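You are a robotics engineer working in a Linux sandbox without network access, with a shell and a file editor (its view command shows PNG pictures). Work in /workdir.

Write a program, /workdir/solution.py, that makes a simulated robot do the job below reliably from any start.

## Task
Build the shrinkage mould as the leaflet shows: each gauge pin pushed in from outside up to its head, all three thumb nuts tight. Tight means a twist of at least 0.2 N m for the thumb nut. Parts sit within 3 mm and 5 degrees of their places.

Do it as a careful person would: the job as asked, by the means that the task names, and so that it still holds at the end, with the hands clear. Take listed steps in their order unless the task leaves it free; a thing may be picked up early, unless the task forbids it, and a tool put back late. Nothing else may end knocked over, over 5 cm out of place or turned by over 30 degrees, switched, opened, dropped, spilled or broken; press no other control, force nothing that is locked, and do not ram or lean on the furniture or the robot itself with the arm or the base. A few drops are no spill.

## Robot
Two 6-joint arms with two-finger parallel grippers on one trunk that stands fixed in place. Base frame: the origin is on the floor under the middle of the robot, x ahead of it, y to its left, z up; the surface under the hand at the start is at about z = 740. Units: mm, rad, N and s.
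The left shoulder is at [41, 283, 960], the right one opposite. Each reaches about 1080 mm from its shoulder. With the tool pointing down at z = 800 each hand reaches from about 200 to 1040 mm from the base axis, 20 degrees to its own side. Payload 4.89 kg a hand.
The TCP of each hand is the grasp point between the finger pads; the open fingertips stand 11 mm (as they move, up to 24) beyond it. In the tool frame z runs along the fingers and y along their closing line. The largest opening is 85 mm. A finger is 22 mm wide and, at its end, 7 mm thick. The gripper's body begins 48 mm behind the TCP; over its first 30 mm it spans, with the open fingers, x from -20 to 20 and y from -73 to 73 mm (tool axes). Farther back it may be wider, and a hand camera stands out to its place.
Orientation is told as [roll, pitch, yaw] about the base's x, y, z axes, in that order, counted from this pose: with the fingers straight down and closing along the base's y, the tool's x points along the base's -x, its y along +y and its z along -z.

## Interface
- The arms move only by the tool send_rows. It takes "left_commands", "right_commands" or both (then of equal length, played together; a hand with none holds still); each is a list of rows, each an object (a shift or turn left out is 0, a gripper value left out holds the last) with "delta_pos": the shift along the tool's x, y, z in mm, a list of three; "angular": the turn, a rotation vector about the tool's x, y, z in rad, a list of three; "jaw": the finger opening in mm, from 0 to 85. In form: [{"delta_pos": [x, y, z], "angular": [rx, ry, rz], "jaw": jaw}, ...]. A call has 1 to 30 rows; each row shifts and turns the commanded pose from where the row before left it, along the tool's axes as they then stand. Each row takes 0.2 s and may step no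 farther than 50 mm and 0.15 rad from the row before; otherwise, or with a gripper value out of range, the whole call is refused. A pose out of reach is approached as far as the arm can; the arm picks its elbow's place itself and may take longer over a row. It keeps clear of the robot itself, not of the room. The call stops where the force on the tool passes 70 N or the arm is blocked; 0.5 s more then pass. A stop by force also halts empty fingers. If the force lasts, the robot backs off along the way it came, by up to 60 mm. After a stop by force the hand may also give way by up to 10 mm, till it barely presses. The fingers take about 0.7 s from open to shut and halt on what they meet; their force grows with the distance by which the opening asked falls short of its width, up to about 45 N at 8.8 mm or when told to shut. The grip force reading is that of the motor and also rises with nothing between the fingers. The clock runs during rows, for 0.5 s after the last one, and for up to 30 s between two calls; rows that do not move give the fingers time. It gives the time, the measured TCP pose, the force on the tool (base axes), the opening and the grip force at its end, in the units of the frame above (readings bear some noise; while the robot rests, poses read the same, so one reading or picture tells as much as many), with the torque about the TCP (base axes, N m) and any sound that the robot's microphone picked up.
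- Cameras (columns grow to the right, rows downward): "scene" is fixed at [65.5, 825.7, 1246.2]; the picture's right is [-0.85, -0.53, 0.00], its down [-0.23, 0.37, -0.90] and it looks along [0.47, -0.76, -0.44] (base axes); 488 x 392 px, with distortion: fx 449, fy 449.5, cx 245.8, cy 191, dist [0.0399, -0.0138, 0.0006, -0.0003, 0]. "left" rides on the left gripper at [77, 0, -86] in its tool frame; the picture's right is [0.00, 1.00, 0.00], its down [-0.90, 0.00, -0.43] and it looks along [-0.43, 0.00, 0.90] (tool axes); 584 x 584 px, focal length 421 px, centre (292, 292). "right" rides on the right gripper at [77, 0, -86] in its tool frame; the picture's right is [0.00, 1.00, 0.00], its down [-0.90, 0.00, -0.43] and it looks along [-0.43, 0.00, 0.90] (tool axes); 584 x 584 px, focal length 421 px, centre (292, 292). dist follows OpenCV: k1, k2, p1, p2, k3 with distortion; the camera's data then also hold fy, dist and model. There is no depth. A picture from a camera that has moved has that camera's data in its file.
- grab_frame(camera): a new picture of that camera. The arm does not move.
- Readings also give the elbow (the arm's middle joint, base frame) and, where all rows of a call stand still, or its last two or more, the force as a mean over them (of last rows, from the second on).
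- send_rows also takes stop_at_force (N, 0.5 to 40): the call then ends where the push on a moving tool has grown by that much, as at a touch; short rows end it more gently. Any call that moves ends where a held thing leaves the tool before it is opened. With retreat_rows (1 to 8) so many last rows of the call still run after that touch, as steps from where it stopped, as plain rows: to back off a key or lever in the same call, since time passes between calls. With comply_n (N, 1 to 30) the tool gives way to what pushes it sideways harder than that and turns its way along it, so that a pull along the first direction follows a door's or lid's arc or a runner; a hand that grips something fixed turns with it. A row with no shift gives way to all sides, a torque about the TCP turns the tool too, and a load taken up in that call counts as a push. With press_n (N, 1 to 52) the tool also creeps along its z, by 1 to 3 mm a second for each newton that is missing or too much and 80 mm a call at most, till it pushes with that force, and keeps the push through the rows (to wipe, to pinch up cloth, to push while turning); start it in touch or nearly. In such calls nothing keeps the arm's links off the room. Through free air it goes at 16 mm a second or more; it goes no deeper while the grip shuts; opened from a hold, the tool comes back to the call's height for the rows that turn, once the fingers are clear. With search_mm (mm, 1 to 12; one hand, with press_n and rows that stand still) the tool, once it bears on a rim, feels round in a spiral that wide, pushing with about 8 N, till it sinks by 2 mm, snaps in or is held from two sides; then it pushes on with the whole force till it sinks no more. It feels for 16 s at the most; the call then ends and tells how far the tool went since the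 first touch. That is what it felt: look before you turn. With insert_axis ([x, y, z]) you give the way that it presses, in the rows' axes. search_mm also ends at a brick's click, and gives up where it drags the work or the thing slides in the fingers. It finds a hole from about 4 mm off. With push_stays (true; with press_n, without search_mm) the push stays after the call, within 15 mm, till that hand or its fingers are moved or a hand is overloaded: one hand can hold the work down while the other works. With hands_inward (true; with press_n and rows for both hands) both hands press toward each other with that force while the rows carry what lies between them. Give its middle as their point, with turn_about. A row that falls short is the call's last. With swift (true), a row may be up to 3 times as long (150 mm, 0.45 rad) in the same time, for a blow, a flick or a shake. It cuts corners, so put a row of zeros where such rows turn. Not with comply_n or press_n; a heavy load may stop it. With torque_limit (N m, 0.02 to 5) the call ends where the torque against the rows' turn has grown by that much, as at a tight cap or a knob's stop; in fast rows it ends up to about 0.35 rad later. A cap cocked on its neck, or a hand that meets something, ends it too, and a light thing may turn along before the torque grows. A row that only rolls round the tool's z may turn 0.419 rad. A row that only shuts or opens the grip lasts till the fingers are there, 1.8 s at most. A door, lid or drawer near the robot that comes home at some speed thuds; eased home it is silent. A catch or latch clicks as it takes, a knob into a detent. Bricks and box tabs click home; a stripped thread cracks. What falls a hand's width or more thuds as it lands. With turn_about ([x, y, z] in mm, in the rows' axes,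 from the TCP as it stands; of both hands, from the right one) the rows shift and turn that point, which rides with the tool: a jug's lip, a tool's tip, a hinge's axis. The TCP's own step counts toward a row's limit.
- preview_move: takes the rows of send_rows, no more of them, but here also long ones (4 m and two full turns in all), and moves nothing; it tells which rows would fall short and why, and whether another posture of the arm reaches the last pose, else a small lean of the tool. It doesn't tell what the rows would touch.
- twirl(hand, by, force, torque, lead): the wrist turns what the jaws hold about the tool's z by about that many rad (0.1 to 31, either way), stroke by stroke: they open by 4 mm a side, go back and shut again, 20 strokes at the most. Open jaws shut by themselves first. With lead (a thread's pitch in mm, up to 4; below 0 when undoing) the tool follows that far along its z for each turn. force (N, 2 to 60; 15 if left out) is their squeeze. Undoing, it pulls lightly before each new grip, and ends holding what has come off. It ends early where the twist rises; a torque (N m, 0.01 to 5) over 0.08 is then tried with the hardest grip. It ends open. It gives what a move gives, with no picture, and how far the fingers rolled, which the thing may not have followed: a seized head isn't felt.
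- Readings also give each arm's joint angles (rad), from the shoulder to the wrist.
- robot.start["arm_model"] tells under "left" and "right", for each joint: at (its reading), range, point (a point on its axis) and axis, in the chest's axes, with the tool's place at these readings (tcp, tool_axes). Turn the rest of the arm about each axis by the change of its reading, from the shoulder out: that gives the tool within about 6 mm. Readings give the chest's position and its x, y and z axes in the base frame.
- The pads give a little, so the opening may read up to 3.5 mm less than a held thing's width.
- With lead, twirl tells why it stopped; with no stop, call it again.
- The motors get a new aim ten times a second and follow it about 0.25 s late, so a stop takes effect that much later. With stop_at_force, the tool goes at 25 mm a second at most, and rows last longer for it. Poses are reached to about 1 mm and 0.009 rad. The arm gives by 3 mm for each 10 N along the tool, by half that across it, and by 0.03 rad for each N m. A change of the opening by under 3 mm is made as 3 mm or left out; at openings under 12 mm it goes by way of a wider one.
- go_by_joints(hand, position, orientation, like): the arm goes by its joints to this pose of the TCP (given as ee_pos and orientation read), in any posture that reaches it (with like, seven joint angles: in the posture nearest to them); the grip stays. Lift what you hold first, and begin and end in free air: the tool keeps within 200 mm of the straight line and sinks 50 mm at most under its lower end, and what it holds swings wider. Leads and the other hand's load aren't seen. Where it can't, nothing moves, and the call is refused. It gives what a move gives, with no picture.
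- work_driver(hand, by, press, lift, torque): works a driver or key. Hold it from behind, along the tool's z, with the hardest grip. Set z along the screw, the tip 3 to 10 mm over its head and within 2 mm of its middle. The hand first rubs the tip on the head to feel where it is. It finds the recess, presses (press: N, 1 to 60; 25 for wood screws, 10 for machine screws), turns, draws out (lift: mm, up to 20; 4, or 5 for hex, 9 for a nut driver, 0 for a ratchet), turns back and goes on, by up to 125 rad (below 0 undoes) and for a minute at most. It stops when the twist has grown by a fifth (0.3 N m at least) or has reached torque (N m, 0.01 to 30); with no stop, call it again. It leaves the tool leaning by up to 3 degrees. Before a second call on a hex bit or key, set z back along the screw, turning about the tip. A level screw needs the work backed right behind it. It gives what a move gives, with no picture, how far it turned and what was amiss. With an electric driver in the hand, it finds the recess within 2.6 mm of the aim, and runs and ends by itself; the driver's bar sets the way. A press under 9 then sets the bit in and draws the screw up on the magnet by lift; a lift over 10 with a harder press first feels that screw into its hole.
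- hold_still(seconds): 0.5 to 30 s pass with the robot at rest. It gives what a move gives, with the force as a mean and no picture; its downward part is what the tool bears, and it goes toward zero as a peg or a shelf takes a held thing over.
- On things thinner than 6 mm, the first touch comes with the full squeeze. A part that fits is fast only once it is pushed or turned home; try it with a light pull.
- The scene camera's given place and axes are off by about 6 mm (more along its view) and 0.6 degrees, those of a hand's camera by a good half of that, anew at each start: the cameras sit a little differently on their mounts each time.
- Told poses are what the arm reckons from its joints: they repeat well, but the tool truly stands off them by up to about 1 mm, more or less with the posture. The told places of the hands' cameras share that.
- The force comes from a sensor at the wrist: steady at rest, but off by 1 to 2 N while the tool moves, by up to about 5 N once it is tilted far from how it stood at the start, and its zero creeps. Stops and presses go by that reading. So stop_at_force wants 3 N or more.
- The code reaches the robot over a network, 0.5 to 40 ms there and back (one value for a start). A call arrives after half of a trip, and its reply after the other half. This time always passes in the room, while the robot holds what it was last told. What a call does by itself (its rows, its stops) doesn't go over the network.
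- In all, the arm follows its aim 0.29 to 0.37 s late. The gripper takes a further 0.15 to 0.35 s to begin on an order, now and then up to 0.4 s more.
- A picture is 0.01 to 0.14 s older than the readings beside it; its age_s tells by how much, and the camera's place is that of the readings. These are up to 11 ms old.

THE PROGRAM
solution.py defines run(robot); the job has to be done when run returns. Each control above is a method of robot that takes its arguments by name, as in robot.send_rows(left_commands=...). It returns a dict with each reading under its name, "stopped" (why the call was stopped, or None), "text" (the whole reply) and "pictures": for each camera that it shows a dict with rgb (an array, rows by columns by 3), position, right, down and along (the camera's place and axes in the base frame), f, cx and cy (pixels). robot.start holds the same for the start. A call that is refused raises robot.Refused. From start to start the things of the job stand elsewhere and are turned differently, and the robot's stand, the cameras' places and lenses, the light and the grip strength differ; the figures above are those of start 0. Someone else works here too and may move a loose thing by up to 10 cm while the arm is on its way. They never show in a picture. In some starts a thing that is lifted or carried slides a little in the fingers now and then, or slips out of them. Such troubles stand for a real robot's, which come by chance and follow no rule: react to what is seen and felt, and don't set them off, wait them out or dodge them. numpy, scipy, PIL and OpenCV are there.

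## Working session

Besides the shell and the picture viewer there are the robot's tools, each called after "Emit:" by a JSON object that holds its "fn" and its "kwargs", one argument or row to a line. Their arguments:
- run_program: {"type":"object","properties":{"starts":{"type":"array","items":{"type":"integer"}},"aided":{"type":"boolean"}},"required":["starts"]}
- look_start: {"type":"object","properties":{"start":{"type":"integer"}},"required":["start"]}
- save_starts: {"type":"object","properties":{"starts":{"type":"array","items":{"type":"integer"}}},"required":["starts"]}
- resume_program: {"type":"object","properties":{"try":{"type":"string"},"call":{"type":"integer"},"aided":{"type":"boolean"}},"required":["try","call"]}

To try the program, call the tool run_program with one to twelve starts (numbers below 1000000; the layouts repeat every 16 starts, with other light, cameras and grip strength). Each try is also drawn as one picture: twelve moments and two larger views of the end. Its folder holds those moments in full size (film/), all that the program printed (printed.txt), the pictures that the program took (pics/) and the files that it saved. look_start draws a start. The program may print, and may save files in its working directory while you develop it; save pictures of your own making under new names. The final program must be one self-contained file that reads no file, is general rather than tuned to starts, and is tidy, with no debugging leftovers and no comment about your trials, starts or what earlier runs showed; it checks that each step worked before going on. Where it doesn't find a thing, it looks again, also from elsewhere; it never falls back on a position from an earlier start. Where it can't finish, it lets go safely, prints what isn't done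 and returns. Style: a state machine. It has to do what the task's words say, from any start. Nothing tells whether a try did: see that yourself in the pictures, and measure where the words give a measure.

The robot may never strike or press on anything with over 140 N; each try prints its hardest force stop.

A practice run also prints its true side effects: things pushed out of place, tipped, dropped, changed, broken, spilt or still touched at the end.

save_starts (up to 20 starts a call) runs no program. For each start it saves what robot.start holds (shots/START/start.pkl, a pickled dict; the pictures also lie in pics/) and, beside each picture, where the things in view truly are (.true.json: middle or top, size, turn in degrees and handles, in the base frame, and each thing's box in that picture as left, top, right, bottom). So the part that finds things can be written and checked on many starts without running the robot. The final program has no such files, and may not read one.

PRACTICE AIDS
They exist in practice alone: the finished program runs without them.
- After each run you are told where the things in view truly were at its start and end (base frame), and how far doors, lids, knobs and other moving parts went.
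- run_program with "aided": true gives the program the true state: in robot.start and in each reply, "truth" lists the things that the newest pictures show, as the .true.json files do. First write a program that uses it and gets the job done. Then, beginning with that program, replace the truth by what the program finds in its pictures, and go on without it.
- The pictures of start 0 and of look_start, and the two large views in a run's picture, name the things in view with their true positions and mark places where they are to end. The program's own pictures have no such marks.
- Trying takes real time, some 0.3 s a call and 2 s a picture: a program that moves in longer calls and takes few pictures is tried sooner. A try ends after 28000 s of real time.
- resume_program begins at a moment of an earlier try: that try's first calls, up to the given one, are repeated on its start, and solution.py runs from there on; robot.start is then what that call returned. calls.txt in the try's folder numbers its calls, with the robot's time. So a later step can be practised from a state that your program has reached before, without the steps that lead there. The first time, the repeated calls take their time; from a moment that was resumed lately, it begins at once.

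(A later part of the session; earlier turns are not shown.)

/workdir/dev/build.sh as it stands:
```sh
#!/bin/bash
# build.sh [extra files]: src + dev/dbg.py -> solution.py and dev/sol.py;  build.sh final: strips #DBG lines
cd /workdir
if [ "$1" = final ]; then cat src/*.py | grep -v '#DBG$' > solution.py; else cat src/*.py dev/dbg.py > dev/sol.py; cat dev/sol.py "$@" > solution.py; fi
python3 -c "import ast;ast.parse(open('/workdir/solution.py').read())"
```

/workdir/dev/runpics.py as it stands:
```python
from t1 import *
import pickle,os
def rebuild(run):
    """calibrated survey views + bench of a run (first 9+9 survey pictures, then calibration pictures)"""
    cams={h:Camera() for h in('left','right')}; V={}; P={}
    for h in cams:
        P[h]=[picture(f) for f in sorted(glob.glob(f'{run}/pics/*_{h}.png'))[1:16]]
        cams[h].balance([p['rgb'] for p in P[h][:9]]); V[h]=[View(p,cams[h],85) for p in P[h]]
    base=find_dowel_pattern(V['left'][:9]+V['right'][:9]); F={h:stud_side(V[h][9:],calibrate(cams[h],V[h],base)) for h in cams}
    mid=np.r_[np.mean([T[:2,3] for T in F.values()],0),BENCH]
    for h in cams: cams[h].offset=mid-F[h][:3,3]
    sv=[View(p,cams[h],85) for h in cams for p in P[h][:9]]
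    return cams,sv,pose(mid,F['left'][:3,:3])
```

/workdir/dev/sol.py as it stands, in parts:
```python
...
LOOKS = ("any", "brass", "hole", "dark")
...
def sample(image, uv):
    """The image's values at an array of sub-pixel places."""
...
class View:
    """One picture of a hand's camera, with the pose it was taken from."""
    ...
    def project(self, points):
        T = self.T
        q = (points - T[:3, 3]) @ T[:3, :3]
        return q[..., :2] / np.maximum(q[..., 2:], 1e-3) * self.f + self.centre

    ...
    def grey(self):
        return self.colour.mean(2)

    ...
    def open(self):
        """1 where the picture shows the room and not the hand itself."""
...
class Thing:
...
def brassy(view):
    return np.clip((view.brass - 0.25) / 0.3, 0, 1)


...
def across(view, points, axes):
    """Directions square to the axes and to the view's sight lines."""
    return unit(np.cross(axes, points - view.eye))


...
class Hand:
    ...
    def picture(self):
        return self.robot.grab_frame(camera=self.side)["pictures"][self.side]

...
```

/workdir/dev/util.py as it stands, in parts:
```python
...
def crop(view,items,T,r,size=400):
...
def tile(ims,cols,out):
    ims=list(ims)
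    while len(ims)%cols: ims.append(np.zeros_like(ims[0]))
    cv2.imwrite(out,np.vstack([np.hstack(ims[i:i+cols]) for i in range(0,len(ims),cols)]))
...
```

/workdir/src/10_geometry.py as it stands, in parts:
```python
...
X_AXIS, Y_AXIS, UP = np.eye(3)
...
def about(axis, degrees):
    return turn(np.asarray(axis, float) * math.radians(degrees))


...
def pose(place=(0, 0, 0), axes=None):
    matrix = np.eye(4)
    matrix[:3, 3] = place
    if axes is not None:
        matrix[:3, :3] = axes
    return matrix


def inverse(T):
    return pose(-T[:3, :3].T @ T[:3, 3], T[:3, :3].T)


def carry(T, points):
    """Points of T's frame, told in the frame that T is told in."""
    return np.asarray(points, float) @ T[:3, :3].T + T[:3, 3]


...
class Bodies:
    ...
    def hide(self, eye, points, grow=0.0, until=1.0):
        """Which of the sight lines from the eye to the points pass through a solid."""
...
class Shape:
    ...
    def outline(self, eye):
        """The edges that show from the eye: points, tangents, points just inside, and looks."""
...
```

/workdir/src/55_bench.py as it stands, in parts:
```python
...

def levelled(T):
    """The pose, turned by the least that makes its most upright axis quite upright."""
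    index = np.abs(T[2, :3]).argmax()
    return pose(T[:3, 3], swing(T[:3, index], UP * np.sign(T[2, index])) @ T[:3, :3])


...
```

```bash
cd /workdir && grep -v "call send_rows {'stop_at" runs/008_start12/printed.txt | cut -c1-200 | awk '/MOVE/{f=1} f' | uniq | grep -v "^\[\(choose\|inspect\|pick\|carry\|seat\|check\)" | sed -n '28,62p;118,300p' | grep -v "^   \(wall\|block\|base\|nut\|tray\|rack\|leaflet\|frame\|pin\) "
```

```text
   in hand 0.85 [-0.12 -0.3   0.49] [-0.11  0.02  0.07]
   -> d008_carry.jpg
   mould 0.77 [-0.53  0.15  0.04] 0.03
   rest [-0.33 -0.26 -0.7 ] [1.9 1.7 1.7]
   check 0.92 [ 0.43  0.05 -0.11] 0.4 clock 248
   -> d009_check.jpg
   MOVE right wall at [ 683. -462.  745.] -> [656.  14. 871.] cost 5.7 grip 4.5 open 56 held [24.   0.  20.2] lean 0/45 cpu 137
   -> d010_inspect.jpg
   seen 0.91 [0.01 0.38 0.65] yaw -0.01 rise -0.3 z 5.4
   MOVE right wall at [ 683. -462.  745.] -> [656.  14. 871.] cost 5.1 grip 4.5 open 56 held [24.   0.  20.2] lean 0/45 cpu 140
   width 39.9 [ 0.4  0.6 -0.1] [-0.33  0.03  0.13]
   in hand 0.97 [ 0.61 -0.2   0.48] [ 0.02  0.47 -0.02]
   -> d011_carry.jpg
[hand_over]
   handed 0.85 [-0.42 -0.2  -0.39] 0.4750393706456351
   -> d012_over.jpg
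   width 10.1 [0.4 1.1 0.9] [0.9  0.56 0.09]
   MOVE left wall at [656.  14. 869.] -> ('wall', 3) cost 0.2 grip 0.0 open 30 held [-24.   -0.   17.5] lean 45/0 cpu 141
   in hand 0.78 [0.32 0.01 1.37] [-0.1  -0.52 -0.09]
   -> d013_carry.jpg
   mould 0.69 [-0.19 -0.11 -0.04] 0.04
   rest [-0.42  0.39  0.55] [-0.3  1.   0.2]
   check 0.93 [-0.29 -0.5  -0.43] 0.4 clock 315
   -> d014_check.jpg
   MOVE right block at [ 842. -494.  760.] -> ('block', 0) cost 1.2 grip 0.0 open 34 held [ 0.   0.  18.4] lean 0/0 cpu 142
   -> d015_inspect.jpg
   seen 0.84 [ 0.13  0.27 -0.07] yaw 0.04 rise 0.1 z 20.3
   MOVE right block at [ 842. -494.  760.] -> ('block', 0) cost 1.7 grip 0.0 open 34 held [ 0.   0.  18.4] lean 0/0 cpu 142
   width 17.8 [-0.2  0.6  0.5] [-0.07 -0.29  0.04]
   in hand 0.66 [ 0.93 -0.18 -0.47] [-0.02 -0.2  -0.07]
   -> d016_carry.jpg
   mould 0.78 [0.25 0.13 0.02] -0.07
   rest [-0.74  0.32 -0.29] [-0.8 -0.3  2.6]
   check 0.69 [-1.13 -0.43  1.14] 0.5 clock 365
   -> d017_check.jpg
   -> d031_check.jpg
   MOVE right block at [ 631. -392.  760.] -> ('block', 5) cost 0.7 grip 0.0 open 34 held [ 0.   0.  18.4] lean 0/0 cpu 158
   -> d032_inspect.jpg
   seen 0.82 [ 0.4  -0.34 -0.96] yaw 0.23 rise 0.0 z 19.1
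   MOVE right block at [ 631. -392.  760.] -> ('block', 5) cost 0.2 grip 0.0 open 34 held [ 0.   0.  18.4] lean 0/0 cpu 158
   width 17.8 [-0.1  0.1  0.5] [0.16 0.09 0.32]
   in hand 0.70 [ 0.7  -0.1  -0.91] [ 0.04 -0.47 -0.05]
   -> d033_carry.jpg
   mould 0.73 [-0.04 -0.19  0.03] 0.19
   rest [-0.05 -0.03  0.23] [0.1 0.6 0.2]
   check 0.73 [-1.67 -0.13  1.77] 0.5 clock 574
   -> d034_check.jpg
check: the block is not seen in its place
TROUBLE right [ 774.65 -140.11  853.66] 25.9 574.4
[recover]
[search]
   found block 0.85 [ 774.33 -139.96  776.17] [-0. -0.  1.] yaw -0 ('block', 5)
   -> d035_search.jpg
   MOVE right pin at [ 561. -166.  748.] -> ('pin', 0) cost 2.0 grip 0.0 open 29 held [ 6.5  0.  19.3] lean 0/0 cpu 164
   -> d036_inspect.jpg
   seen 0.62 [ 0.05 -1.16 -1.35] yaw -0.82 rise -1.3 z 6.2
   MOVE right pin at [ 561. -167.  748.] -> ('pin', 0) cost 1.4 grip 0.0 open 29 held [ 6.5  0.  19.3] lean 0/0 cpu 164
   width 15.7 [0.1 0.2 0.5] [-0.8  -0.02 -0.24]
   in hand 0.60 [0.22 0.11 0.53] [0.   0.67 0.14]
   -> d037_carry.jpg
   mould 0.68 [ 0.25 -0.12  0.02] -0.18
[start_pin]
   in hand 0.54 [ 0.24 -0.03  0.06] [ 0.    0.78 -0.01]
   -> d038_carry.jpg
[push_home]
   rest [ -0.4  -39.56   0.08] [-0.1  0.1 -0.4]
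   rest [-0.02 -0.69 -0.14] [ 2.6  9.8 -0.2]
   check 0.55 [0.04 0.3  1.  ] 1.0 clock 632
   -> d039_check.jpg
   MOVE right pin at [ 643. -455.  748.] -> ('pin', 1) cost 2.2 grip 0.0 open 29 held [ 6.5  0.  19.3] lean 0/0 cpu 166
   -> d040_inspect.jpg
   seen 0.63 [ 0.52  0.24 -1.46] yaw 1.12 rise -0.1 z 6.0
   MOVE right pin at [ 643. -455.  748.] -> ('pin', 1) cost 1.4 grip 0.0 open 29 held [ 6.5  0.  19.3] lean 0/0 cpu 166
   width 15.0 [ 0.2  0.1 -0.3] [ 0.16 -0.33  0.36]
   in hand 0.57 [-0.1   0.03  0.82] [0.   0.94 0.04]
   -> d041_carry.jpg
   mould 0.61 [0.01 0.02 0.04] 0.07
[start_pin]
   in hand 0.55 [ 0.39  0.01 -0.14] [0.   7.63 0.06]
   -> d042_carry.jpg
[push_home]
   rest [ -0.33 -38.88  -0.5 ] [ 0.3  0.6 -0.7]
   rest [  0.54 -30.56  -1.26] [ 0.1  1.3 -0.5]
   in hand 0.50 [ 0.95 -0.04 -2.11] [-0.    8.74 -0.  ]
   -> d043_carry.jpg
   rest [  0.41 -29.39  -3.04] [ 0.1  1.3 -0.5]
   call send_rows {'press_n': 25, 'search_mm': 4, 'insert_axis': [0.990334999501734, 0.008125461906640005, -0.1385192207155756]} stopped in row 6 (right hand): it sank and bears again, or is held from
   rest [-0.54  4.69 -6.27] [-0.3  3.3 -1. ]
   check 0.61 [ 0.18 -0.31  0.6 ] 1.4 clock 686
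   -> d044_check.jpg
   MOVE left pin at [763. 486. 748.] -> ('pin', 3) cost 2.4 grip 0.0 open 29 held [ 6.5  0.  19.3] lean 0/0 cpu 178
   -> d045_inspect.jpg
   seen 0.58 [ 0.23 -0.33  0.78] yaw -0.05 rise 1.3 z 8.3
   MOVE left pin at [763. 486. 748.] -> ('pin', 3) cost 1.4 grip 0.0 open 29 held [ 6.5  0.  19.3] lean 0/0 cpu 179
   width 15.7 [0.4 0.4 0.1] [ 0.17 -0.21 -0.96]
   in hand 0.61 [ 0.4  -0.52  0.1 ] [ 0.   -0.13 -0.28]
   -> d046_carry.jpg
   mould 0.58 [-0.46  0.29 -0.01] -0.07
[start_pin]
   in hand 0.64 [ 0.29 -0.38  3.15] [-0.    0.64 -0.19]
   -> d047_carry.jpg
[push_home]
   rest [-0.44 38.19  0.01] [ 0.2  0.7 -0.2]
   rest [-0.12 28.99 -1.73] [-0.1 -2.3  1. ]
   in hand 0.57 [ 0.49 -0.04 -0.39] [ 0.   -0.27  0.02]
   -> d048_carry.jpg
   rest [-0.03 29.35 -2.06] [-0.1 -2.3  1. ]
   call send_rows {'press_n': 25, 'search_mm': 4, 'insert_axis': [0.9998767001258634, -0.005318512246866375, -0.015339735712830009]} stopped in row 6 (left hand): it sank and bears again, or is held f
   rest [ 0.3  -5.53 -5.82] [ 0.8 -3.2 -0.4]
   check 0.56 [ 0.22  0.14 -0.54] 5.9 clock 738
   -> d049_check.jpg
check: the pin is not seen in its place
TROUBLE left [ 675.24 -154.6   855.56] 24.5 737.5
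[recover]
[search]
   found pin 0.68 [ 674.61 -156.37  775.59] [ 0.01 -0.    1.  ] yaw 89 ('pin', 3)
   -> d050_search.jpg
   MOVE left pin at [739. 358. 749.] -> [750. 380. 748.] cost 4.3 grip 2.0 open 29 held [-6.5  0.  21. ] lean 11/0 cpu 185
   -> d051_inspect.jpg
   seen 0.76 [ 0.18  0.4  -1.56] yaw -1.82 rise 1.3 z 7.1
   MOVE left pin at [739. 358. 748.] -> ('pin', 2) cost 1.5 grip 0.0 open 29 held [-6.5  0.  19.3] lean 0/0 cpu 186
   width 15.7 [0.7 0.8 0.7] [ 0.26  0.42 -0.46]
   in hand 0.58 [ 0.1  -0.03  0.19] [ 0.   -0.07  0.04]
   -> d052_carry.jpg
   mould 0.64 [ 0.28  0.39 -0.02] 0.16
[start_pin]
   in hand 0.65 [ 0.    0.   -0.22] [-0.   -0.14  0.02]
   -> d053_carry.jpg
[push_home]
   rest [  0.17 -38.94   0.09] [0.4 0.7 0.3]
   rest [-0.29  0.57  0.02] [-1.2  7.1  0.5]
   check 0.81 [-1.18  0.71  0.82] 3.1 clock 812
   -> d054_check.jpg
   MOVE left pin at [535. 141. 756.] -> [560. -55. 748.] cost 6.2 grip 2.0 open 20 held [-6.5  0.  19.3] lean 11/0 cpu 189
   -> d055_inspect.jpg
   seen 0.61 [-0.19  0.5  -0.46] yaw -0.03 rise -6.5 z 15.1
   MOVE right pin at [535. 142. 756.] -> ('pin', 4) cost 6.0 grip 1.5 open 29 held [ 9.   0.  19.3] lean 0/0 cpu 189
   -> d056_inspect.jpg
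   seen 0.62 [0.46 0.89 0.2 ] yaw -3.99 rise 1.3 z 15.7
   MOVE right pin at [536. 143. 756.] -> ('pin', 4) cost 4.9 grip 1.5 open 29 held [ 9.   0.  19.3] lean 0/0 cpu 190
   width 15.0 [ 0.2 -0.3  0.2] [ 0.   0.  -0.2]
   in hand 0.62 [ 0.04 -0.13  0.3 ] [-0.    0.28 -0.07]
   -> d057_carry.jpg
   mould 0.56 [0.04 0.03 0.03] -0.35
[start_pin]
   in hand 0.71 [ 0.03 -0.28  0.19] [-0.    0.45 -0.09]
   -> d058_carry.jpg
[push_home]
   rest [ 0.69 38.87 -0.65] [-0.4 -0.2 -0.2]
   rest [-0.27  0.3   0.12] [-1.7 -8.9  1.6]
   check 0.59 [-0.11  0.2  -0.11] 1.7 clock 863
   -> d059_check.jpg
   MOVE right pin at [ 607. -316.  748.] -> [ 651. -225.  748.] cost 10.6 grip 7.0 open 20 held [ 6.  0. 21.] lean 0/0 cpu 192
   -> d060_inspect.jpg
   seen 0.79 [0.16 0.48 0.44] yaw -0.28 rise 1.0 z 7.9
   MOVE right pin at [ 607. -315.  748.] -> [ 651. -225.  748.] cost 10.1 grip 7.0 open 20 held [ 6.  0. 21.] lean 0/0 cpu 193
   width 15.7 [-0.1  0.1  0.2] [0.31 0.13 0.47]
   in hand 0.73 [-0.69 -0.06  1.31] [-0.   -1.58  0.07]
   -> d061_carry.jpg
[put_down]
   rest [-0.17  0.07  0.45] [-0.2  0.   0.4]
   MOVE right pin at [ 651. -225.  748.] -> ('pin', 5) cost 1.3 grip 0.0 open 29 held [-6.5  0.  19.3] lean 0/0 cpu 193
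   -> d062_inspect.jpg
   seen 0.80 [-0.61 -0.22  0.47] yaw -0.11 rise 0.5 z 8.0
   MOVE right pin at [ 651. -225.  748.] -> ('pin', 5) cost 1.3 grip 0.0 open 29 held [-6.5  0.  19.3] lean 0/0 cpu 194
   width 15.7 [-0.3 -0.1  0. ] [0.07 0.76 0.07]
   in hand 0.75 [ 0.27 -0.6  -0.1 ] [-0.   -0.55  0.29]
   -> d063_carry.jpg
   mould 0.67 [ 0.11 -0.1  -0.02] -0.12
[start_pin]
   in hand 0.81 [ 0.02 -0.52 -0.02] [-0.   -0.29  0.26]
   -> d064_carry.jpg
[push_home]
   rest [ 0.73 38.69 -0.18] [-0.1 -0.2 -0.6]
   rest [-0.4  -0.41  0.05] [-0.4 -5.4  0.4]
   check 0.78 [-1.33 -0.8   0.95] 4.8 clock 921
   -> d065_check.jpg
check: the pin is not seen in its place
TROUBLE right [ 774.83 -159.88  854.8 ] 24.5 921.3
[recover]
[search]
   -> d066_search.jpg
[survey]
   found pin 0.61 [ 775.15 -157.73  774.9 ] [-0.19 -0.    0.98] yaw 84 None
   MOVE right pin at [ 775. -158.  775.] -> [ 651. -225.  748.] cost 6.4 grip 1.5 open 29 held [-9.   0.  19.3] lean 11/0 cpu 206
   -> d067_inspect.jpg
   seen 0.79 [ 0.63  1.99 -1.47] yaw 0.26 rise -11.5 z 33.4
   MOVE right pin at [ 776. -156.  773.] -> [ 651. -225.  748.] cost 6.8 grip 5.0 open 29 held [-13.    0.   19.3] lean 12/0 cpu 207
   width 16.1 [-0.9 -0.4  0.9] [-0.23 -0.3  -0.05]
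   in hand 0.52 [ 9.22 -0.45  3.02] [ 0.03 16.12  0.22]
   -> d068_carry.jpg
[put_down]
   rest [-0.82 -0.2  -0.74] [ 0.5  0.2 -0.6]
```

```bash
cd /workdir && python3 - <<'EOF'
import cv2,numpy as np
r='runs/008_start12/'
ims=[cv2.imread(r+f'd0{n}_carry.jpg')[380:876,200:680] for n in (41,42,43,46,47,48)]
cv2.imwrite('view/a.png',np.vstack([np.hstack(ims[:3]),np.hstack(ims[3:])]))
EOF
grep "search_mm" runs/008_start12/printed.txt | cut -c1-900; grep -n "" runs/008_start12/calls.txt | sed -n '395,412p' | cut -c1-200
```

```text
   call send_rows {'press_n': 25, 'search_mm': 4, 'insert_axis': [0.990334999501734, 0.008125461906640005, -0.1385192207155756]} stopped in row 6 (right hand): it sank and bears again, or is held from two sides; the commanded pose is now the measured one [-0.3  3.3 -1. ] 15.0 | right joints allow a turn about the tool's z of: [4.189, -1.745] / the right tool went since the first touch: [0.4, -36.0, 3.5] / stopped in row 6 (right hand): it sank and bears again, or is held from two sides; the commanded pose is now the measured one
   call send_rows {'press_n': 25, 'search_mm': 4, 'insert_axis': [0.9998767001258634, -0.005318512246866375, -0.015339735712830009]} stopped in row 6 (left hand): it sank and bears again, or is held from two sides; the commanded pose is now the measured one [ 0.8 -3.2 -0.4] 15.7 | left joints allow a turn about the tool's z of: [1.92, -4.014] / the left tool went since the first touch: [-0.8, 36.9, 5.2] / stopped in row 6 (left hand): it sank and bears again, or is held from two sides; the commanded pose is now the measured one
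395:395 842.2 s send_rows
396:396 848.9 s send_rows
397:397 850.0 s send_rows
398:398 850.0 s grab_frame
399:399 852.0 s send_rows
400:400 853.7 s send_rows
401:401 853.7 s grab_frame
402:402 854.8 s send_rows
403:403 859.7 s send_rows
404:404 861.8 s send_rows
405:405 863.3 s send_rows
406:406 863.3 s grab_frame
407:407 867.1 s send_rows
408:408 867.2 s grab_frame
409:409 868.7 s send_rows
410:410 868.7 s grab_frame
411:411 871.5 s send_rows
412:412 872.4 s send_rows
```

View /workdir/view/a.png

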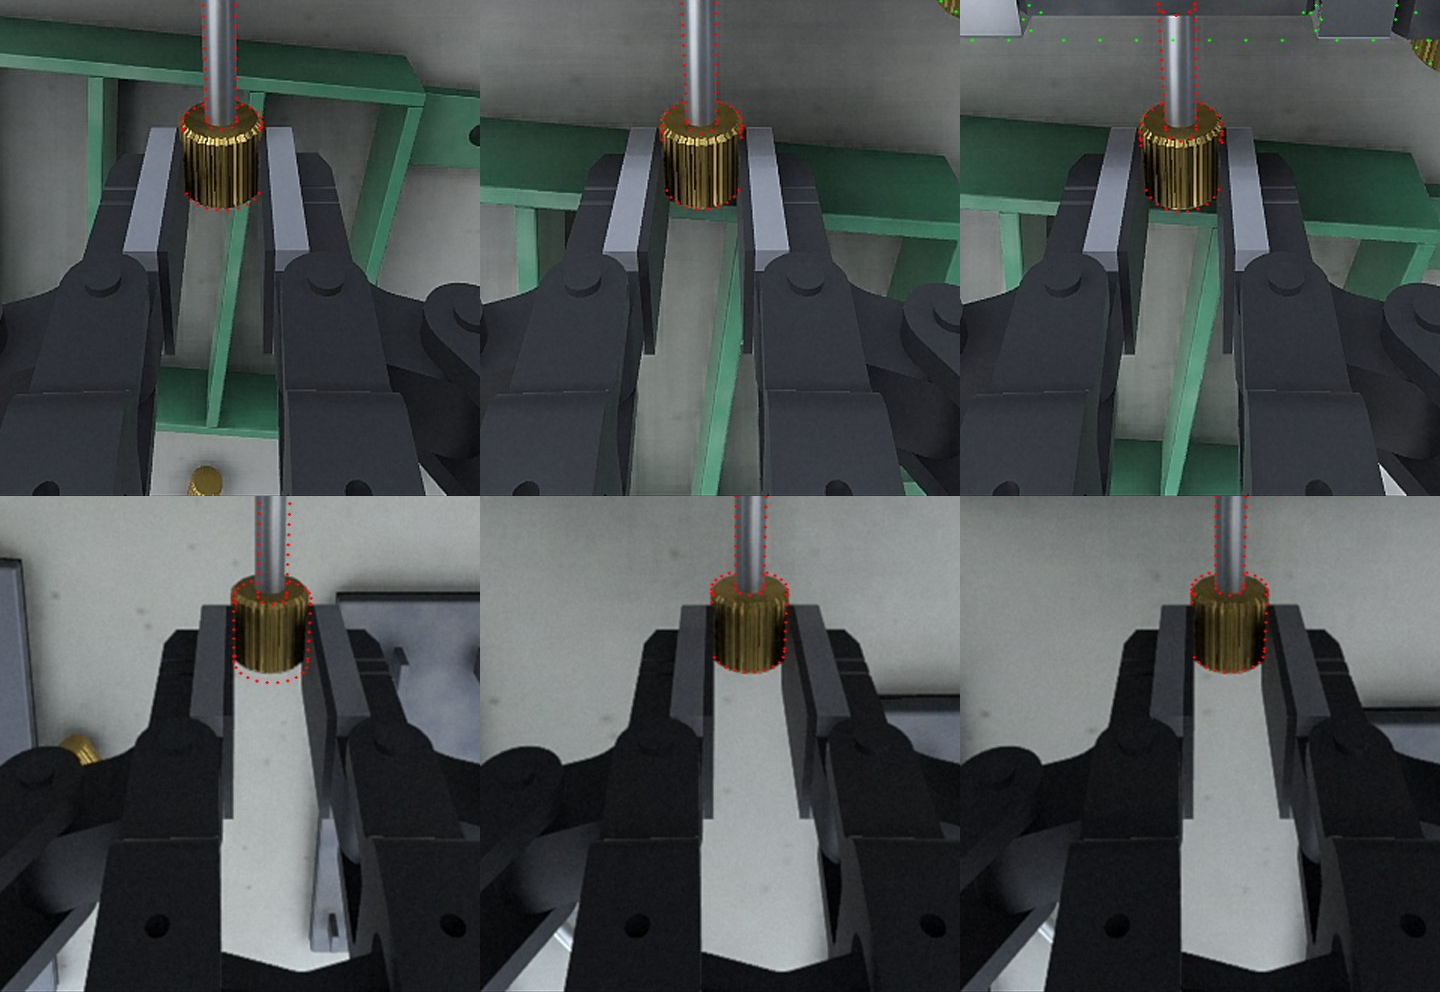

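```bash
cd /workdir && python3 - <<'EOF'
p='/workdir/src/55_bench.py'; s=open(p).read()
s=s.replace('''def levelled(T):''','''def brass_offset(load, view):
    """How far along the tool's x a held round part's brass shows from where it is thought to be, and how plainly."""
    T, way = view.tool @ load.T, view.tool[:3, 0]
    p, t, inner, look = load.shape.outline(carry(inverse(T), view.eye))
    p, t, inner = carry(T, p), t @ T[:3, :3].T, carry(T, inner)
    out = across(view, p, t)
    out *= np.sign((out * (p - inner)).sum(1, keepdims=True))
    weight = (look == LOOKS.index("brass")) * (out @ way) ** 2 * ~view.fingers.hide(view.eye, p, 0.3, 0.995)
    shifts = np.arange(-9, 9.01, 0.1)
    within, without = (sample(view.brass, view.project(p + shifts[:, None, None] * way + e * out)) for e in (-0.6, 0.6))
    contrast = np.clip(within - without, -0.4, 0.4) @ weight / weight.sum()
    return shifts[contrast.argmax()], contrast.max()


def levelled(T):''')
open(p,'w').write(s)
EOF
dev/build.sh && cat > dev/t7.py <<'EOF'
from runpics import *
run=sys.argv[1]; cams,sv,base=rebuild(run); ims=[]
for f in sorted(glob.glob(run+'/pics/*_[lr]*.png'))[60:]:
    h=f.split('_')[-1][:-4]; v=View(picture(f),cams[h],15.7)
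    for sg in (1,-1):
        load=Thing('pin',pose((6.5*sg,0,19.3),about(UP,90-90*sg)))
        T=v.tool@load.T
        if sample(brassy(v),v.project(T[:3,3][None]))[0]>0.5 and v.grey[560,250]<110:
            o,c=brass_offset(load,v)
            if c>0.1 and abs(o)<7: print(f[-14:],sg,'%.1f %.2f'%(o,c)); im=crop(v,[(load.shape,T)],T@pose((14,0,0)),36,300); cv2.putText(im,f[-14:-4]+' %.1f'%o,(3,15),0,.5,(0,255,255)); ims.append(im)
tile(ims[:20],5,'view/a.png')
EOF
python3 dev/t7.py runs/008_start12
```

```text
/334_right.png 1 0.6 0.35
/358_right.png 1 0.2 0.36
s/378_left.png 1 2.1 0.21
s/381_left.png 1 1.9 0.25
s/384_left.png 1 1.9 0.23
s/415_left.png -1 -0.1 0.40
s/418_left.png -1 -0.3 0.40
/479_right.png -1 -0.2 0.40
/482_right.png -1 -0.2 0.40
/549_right.png -1 -6.8 0.39
```

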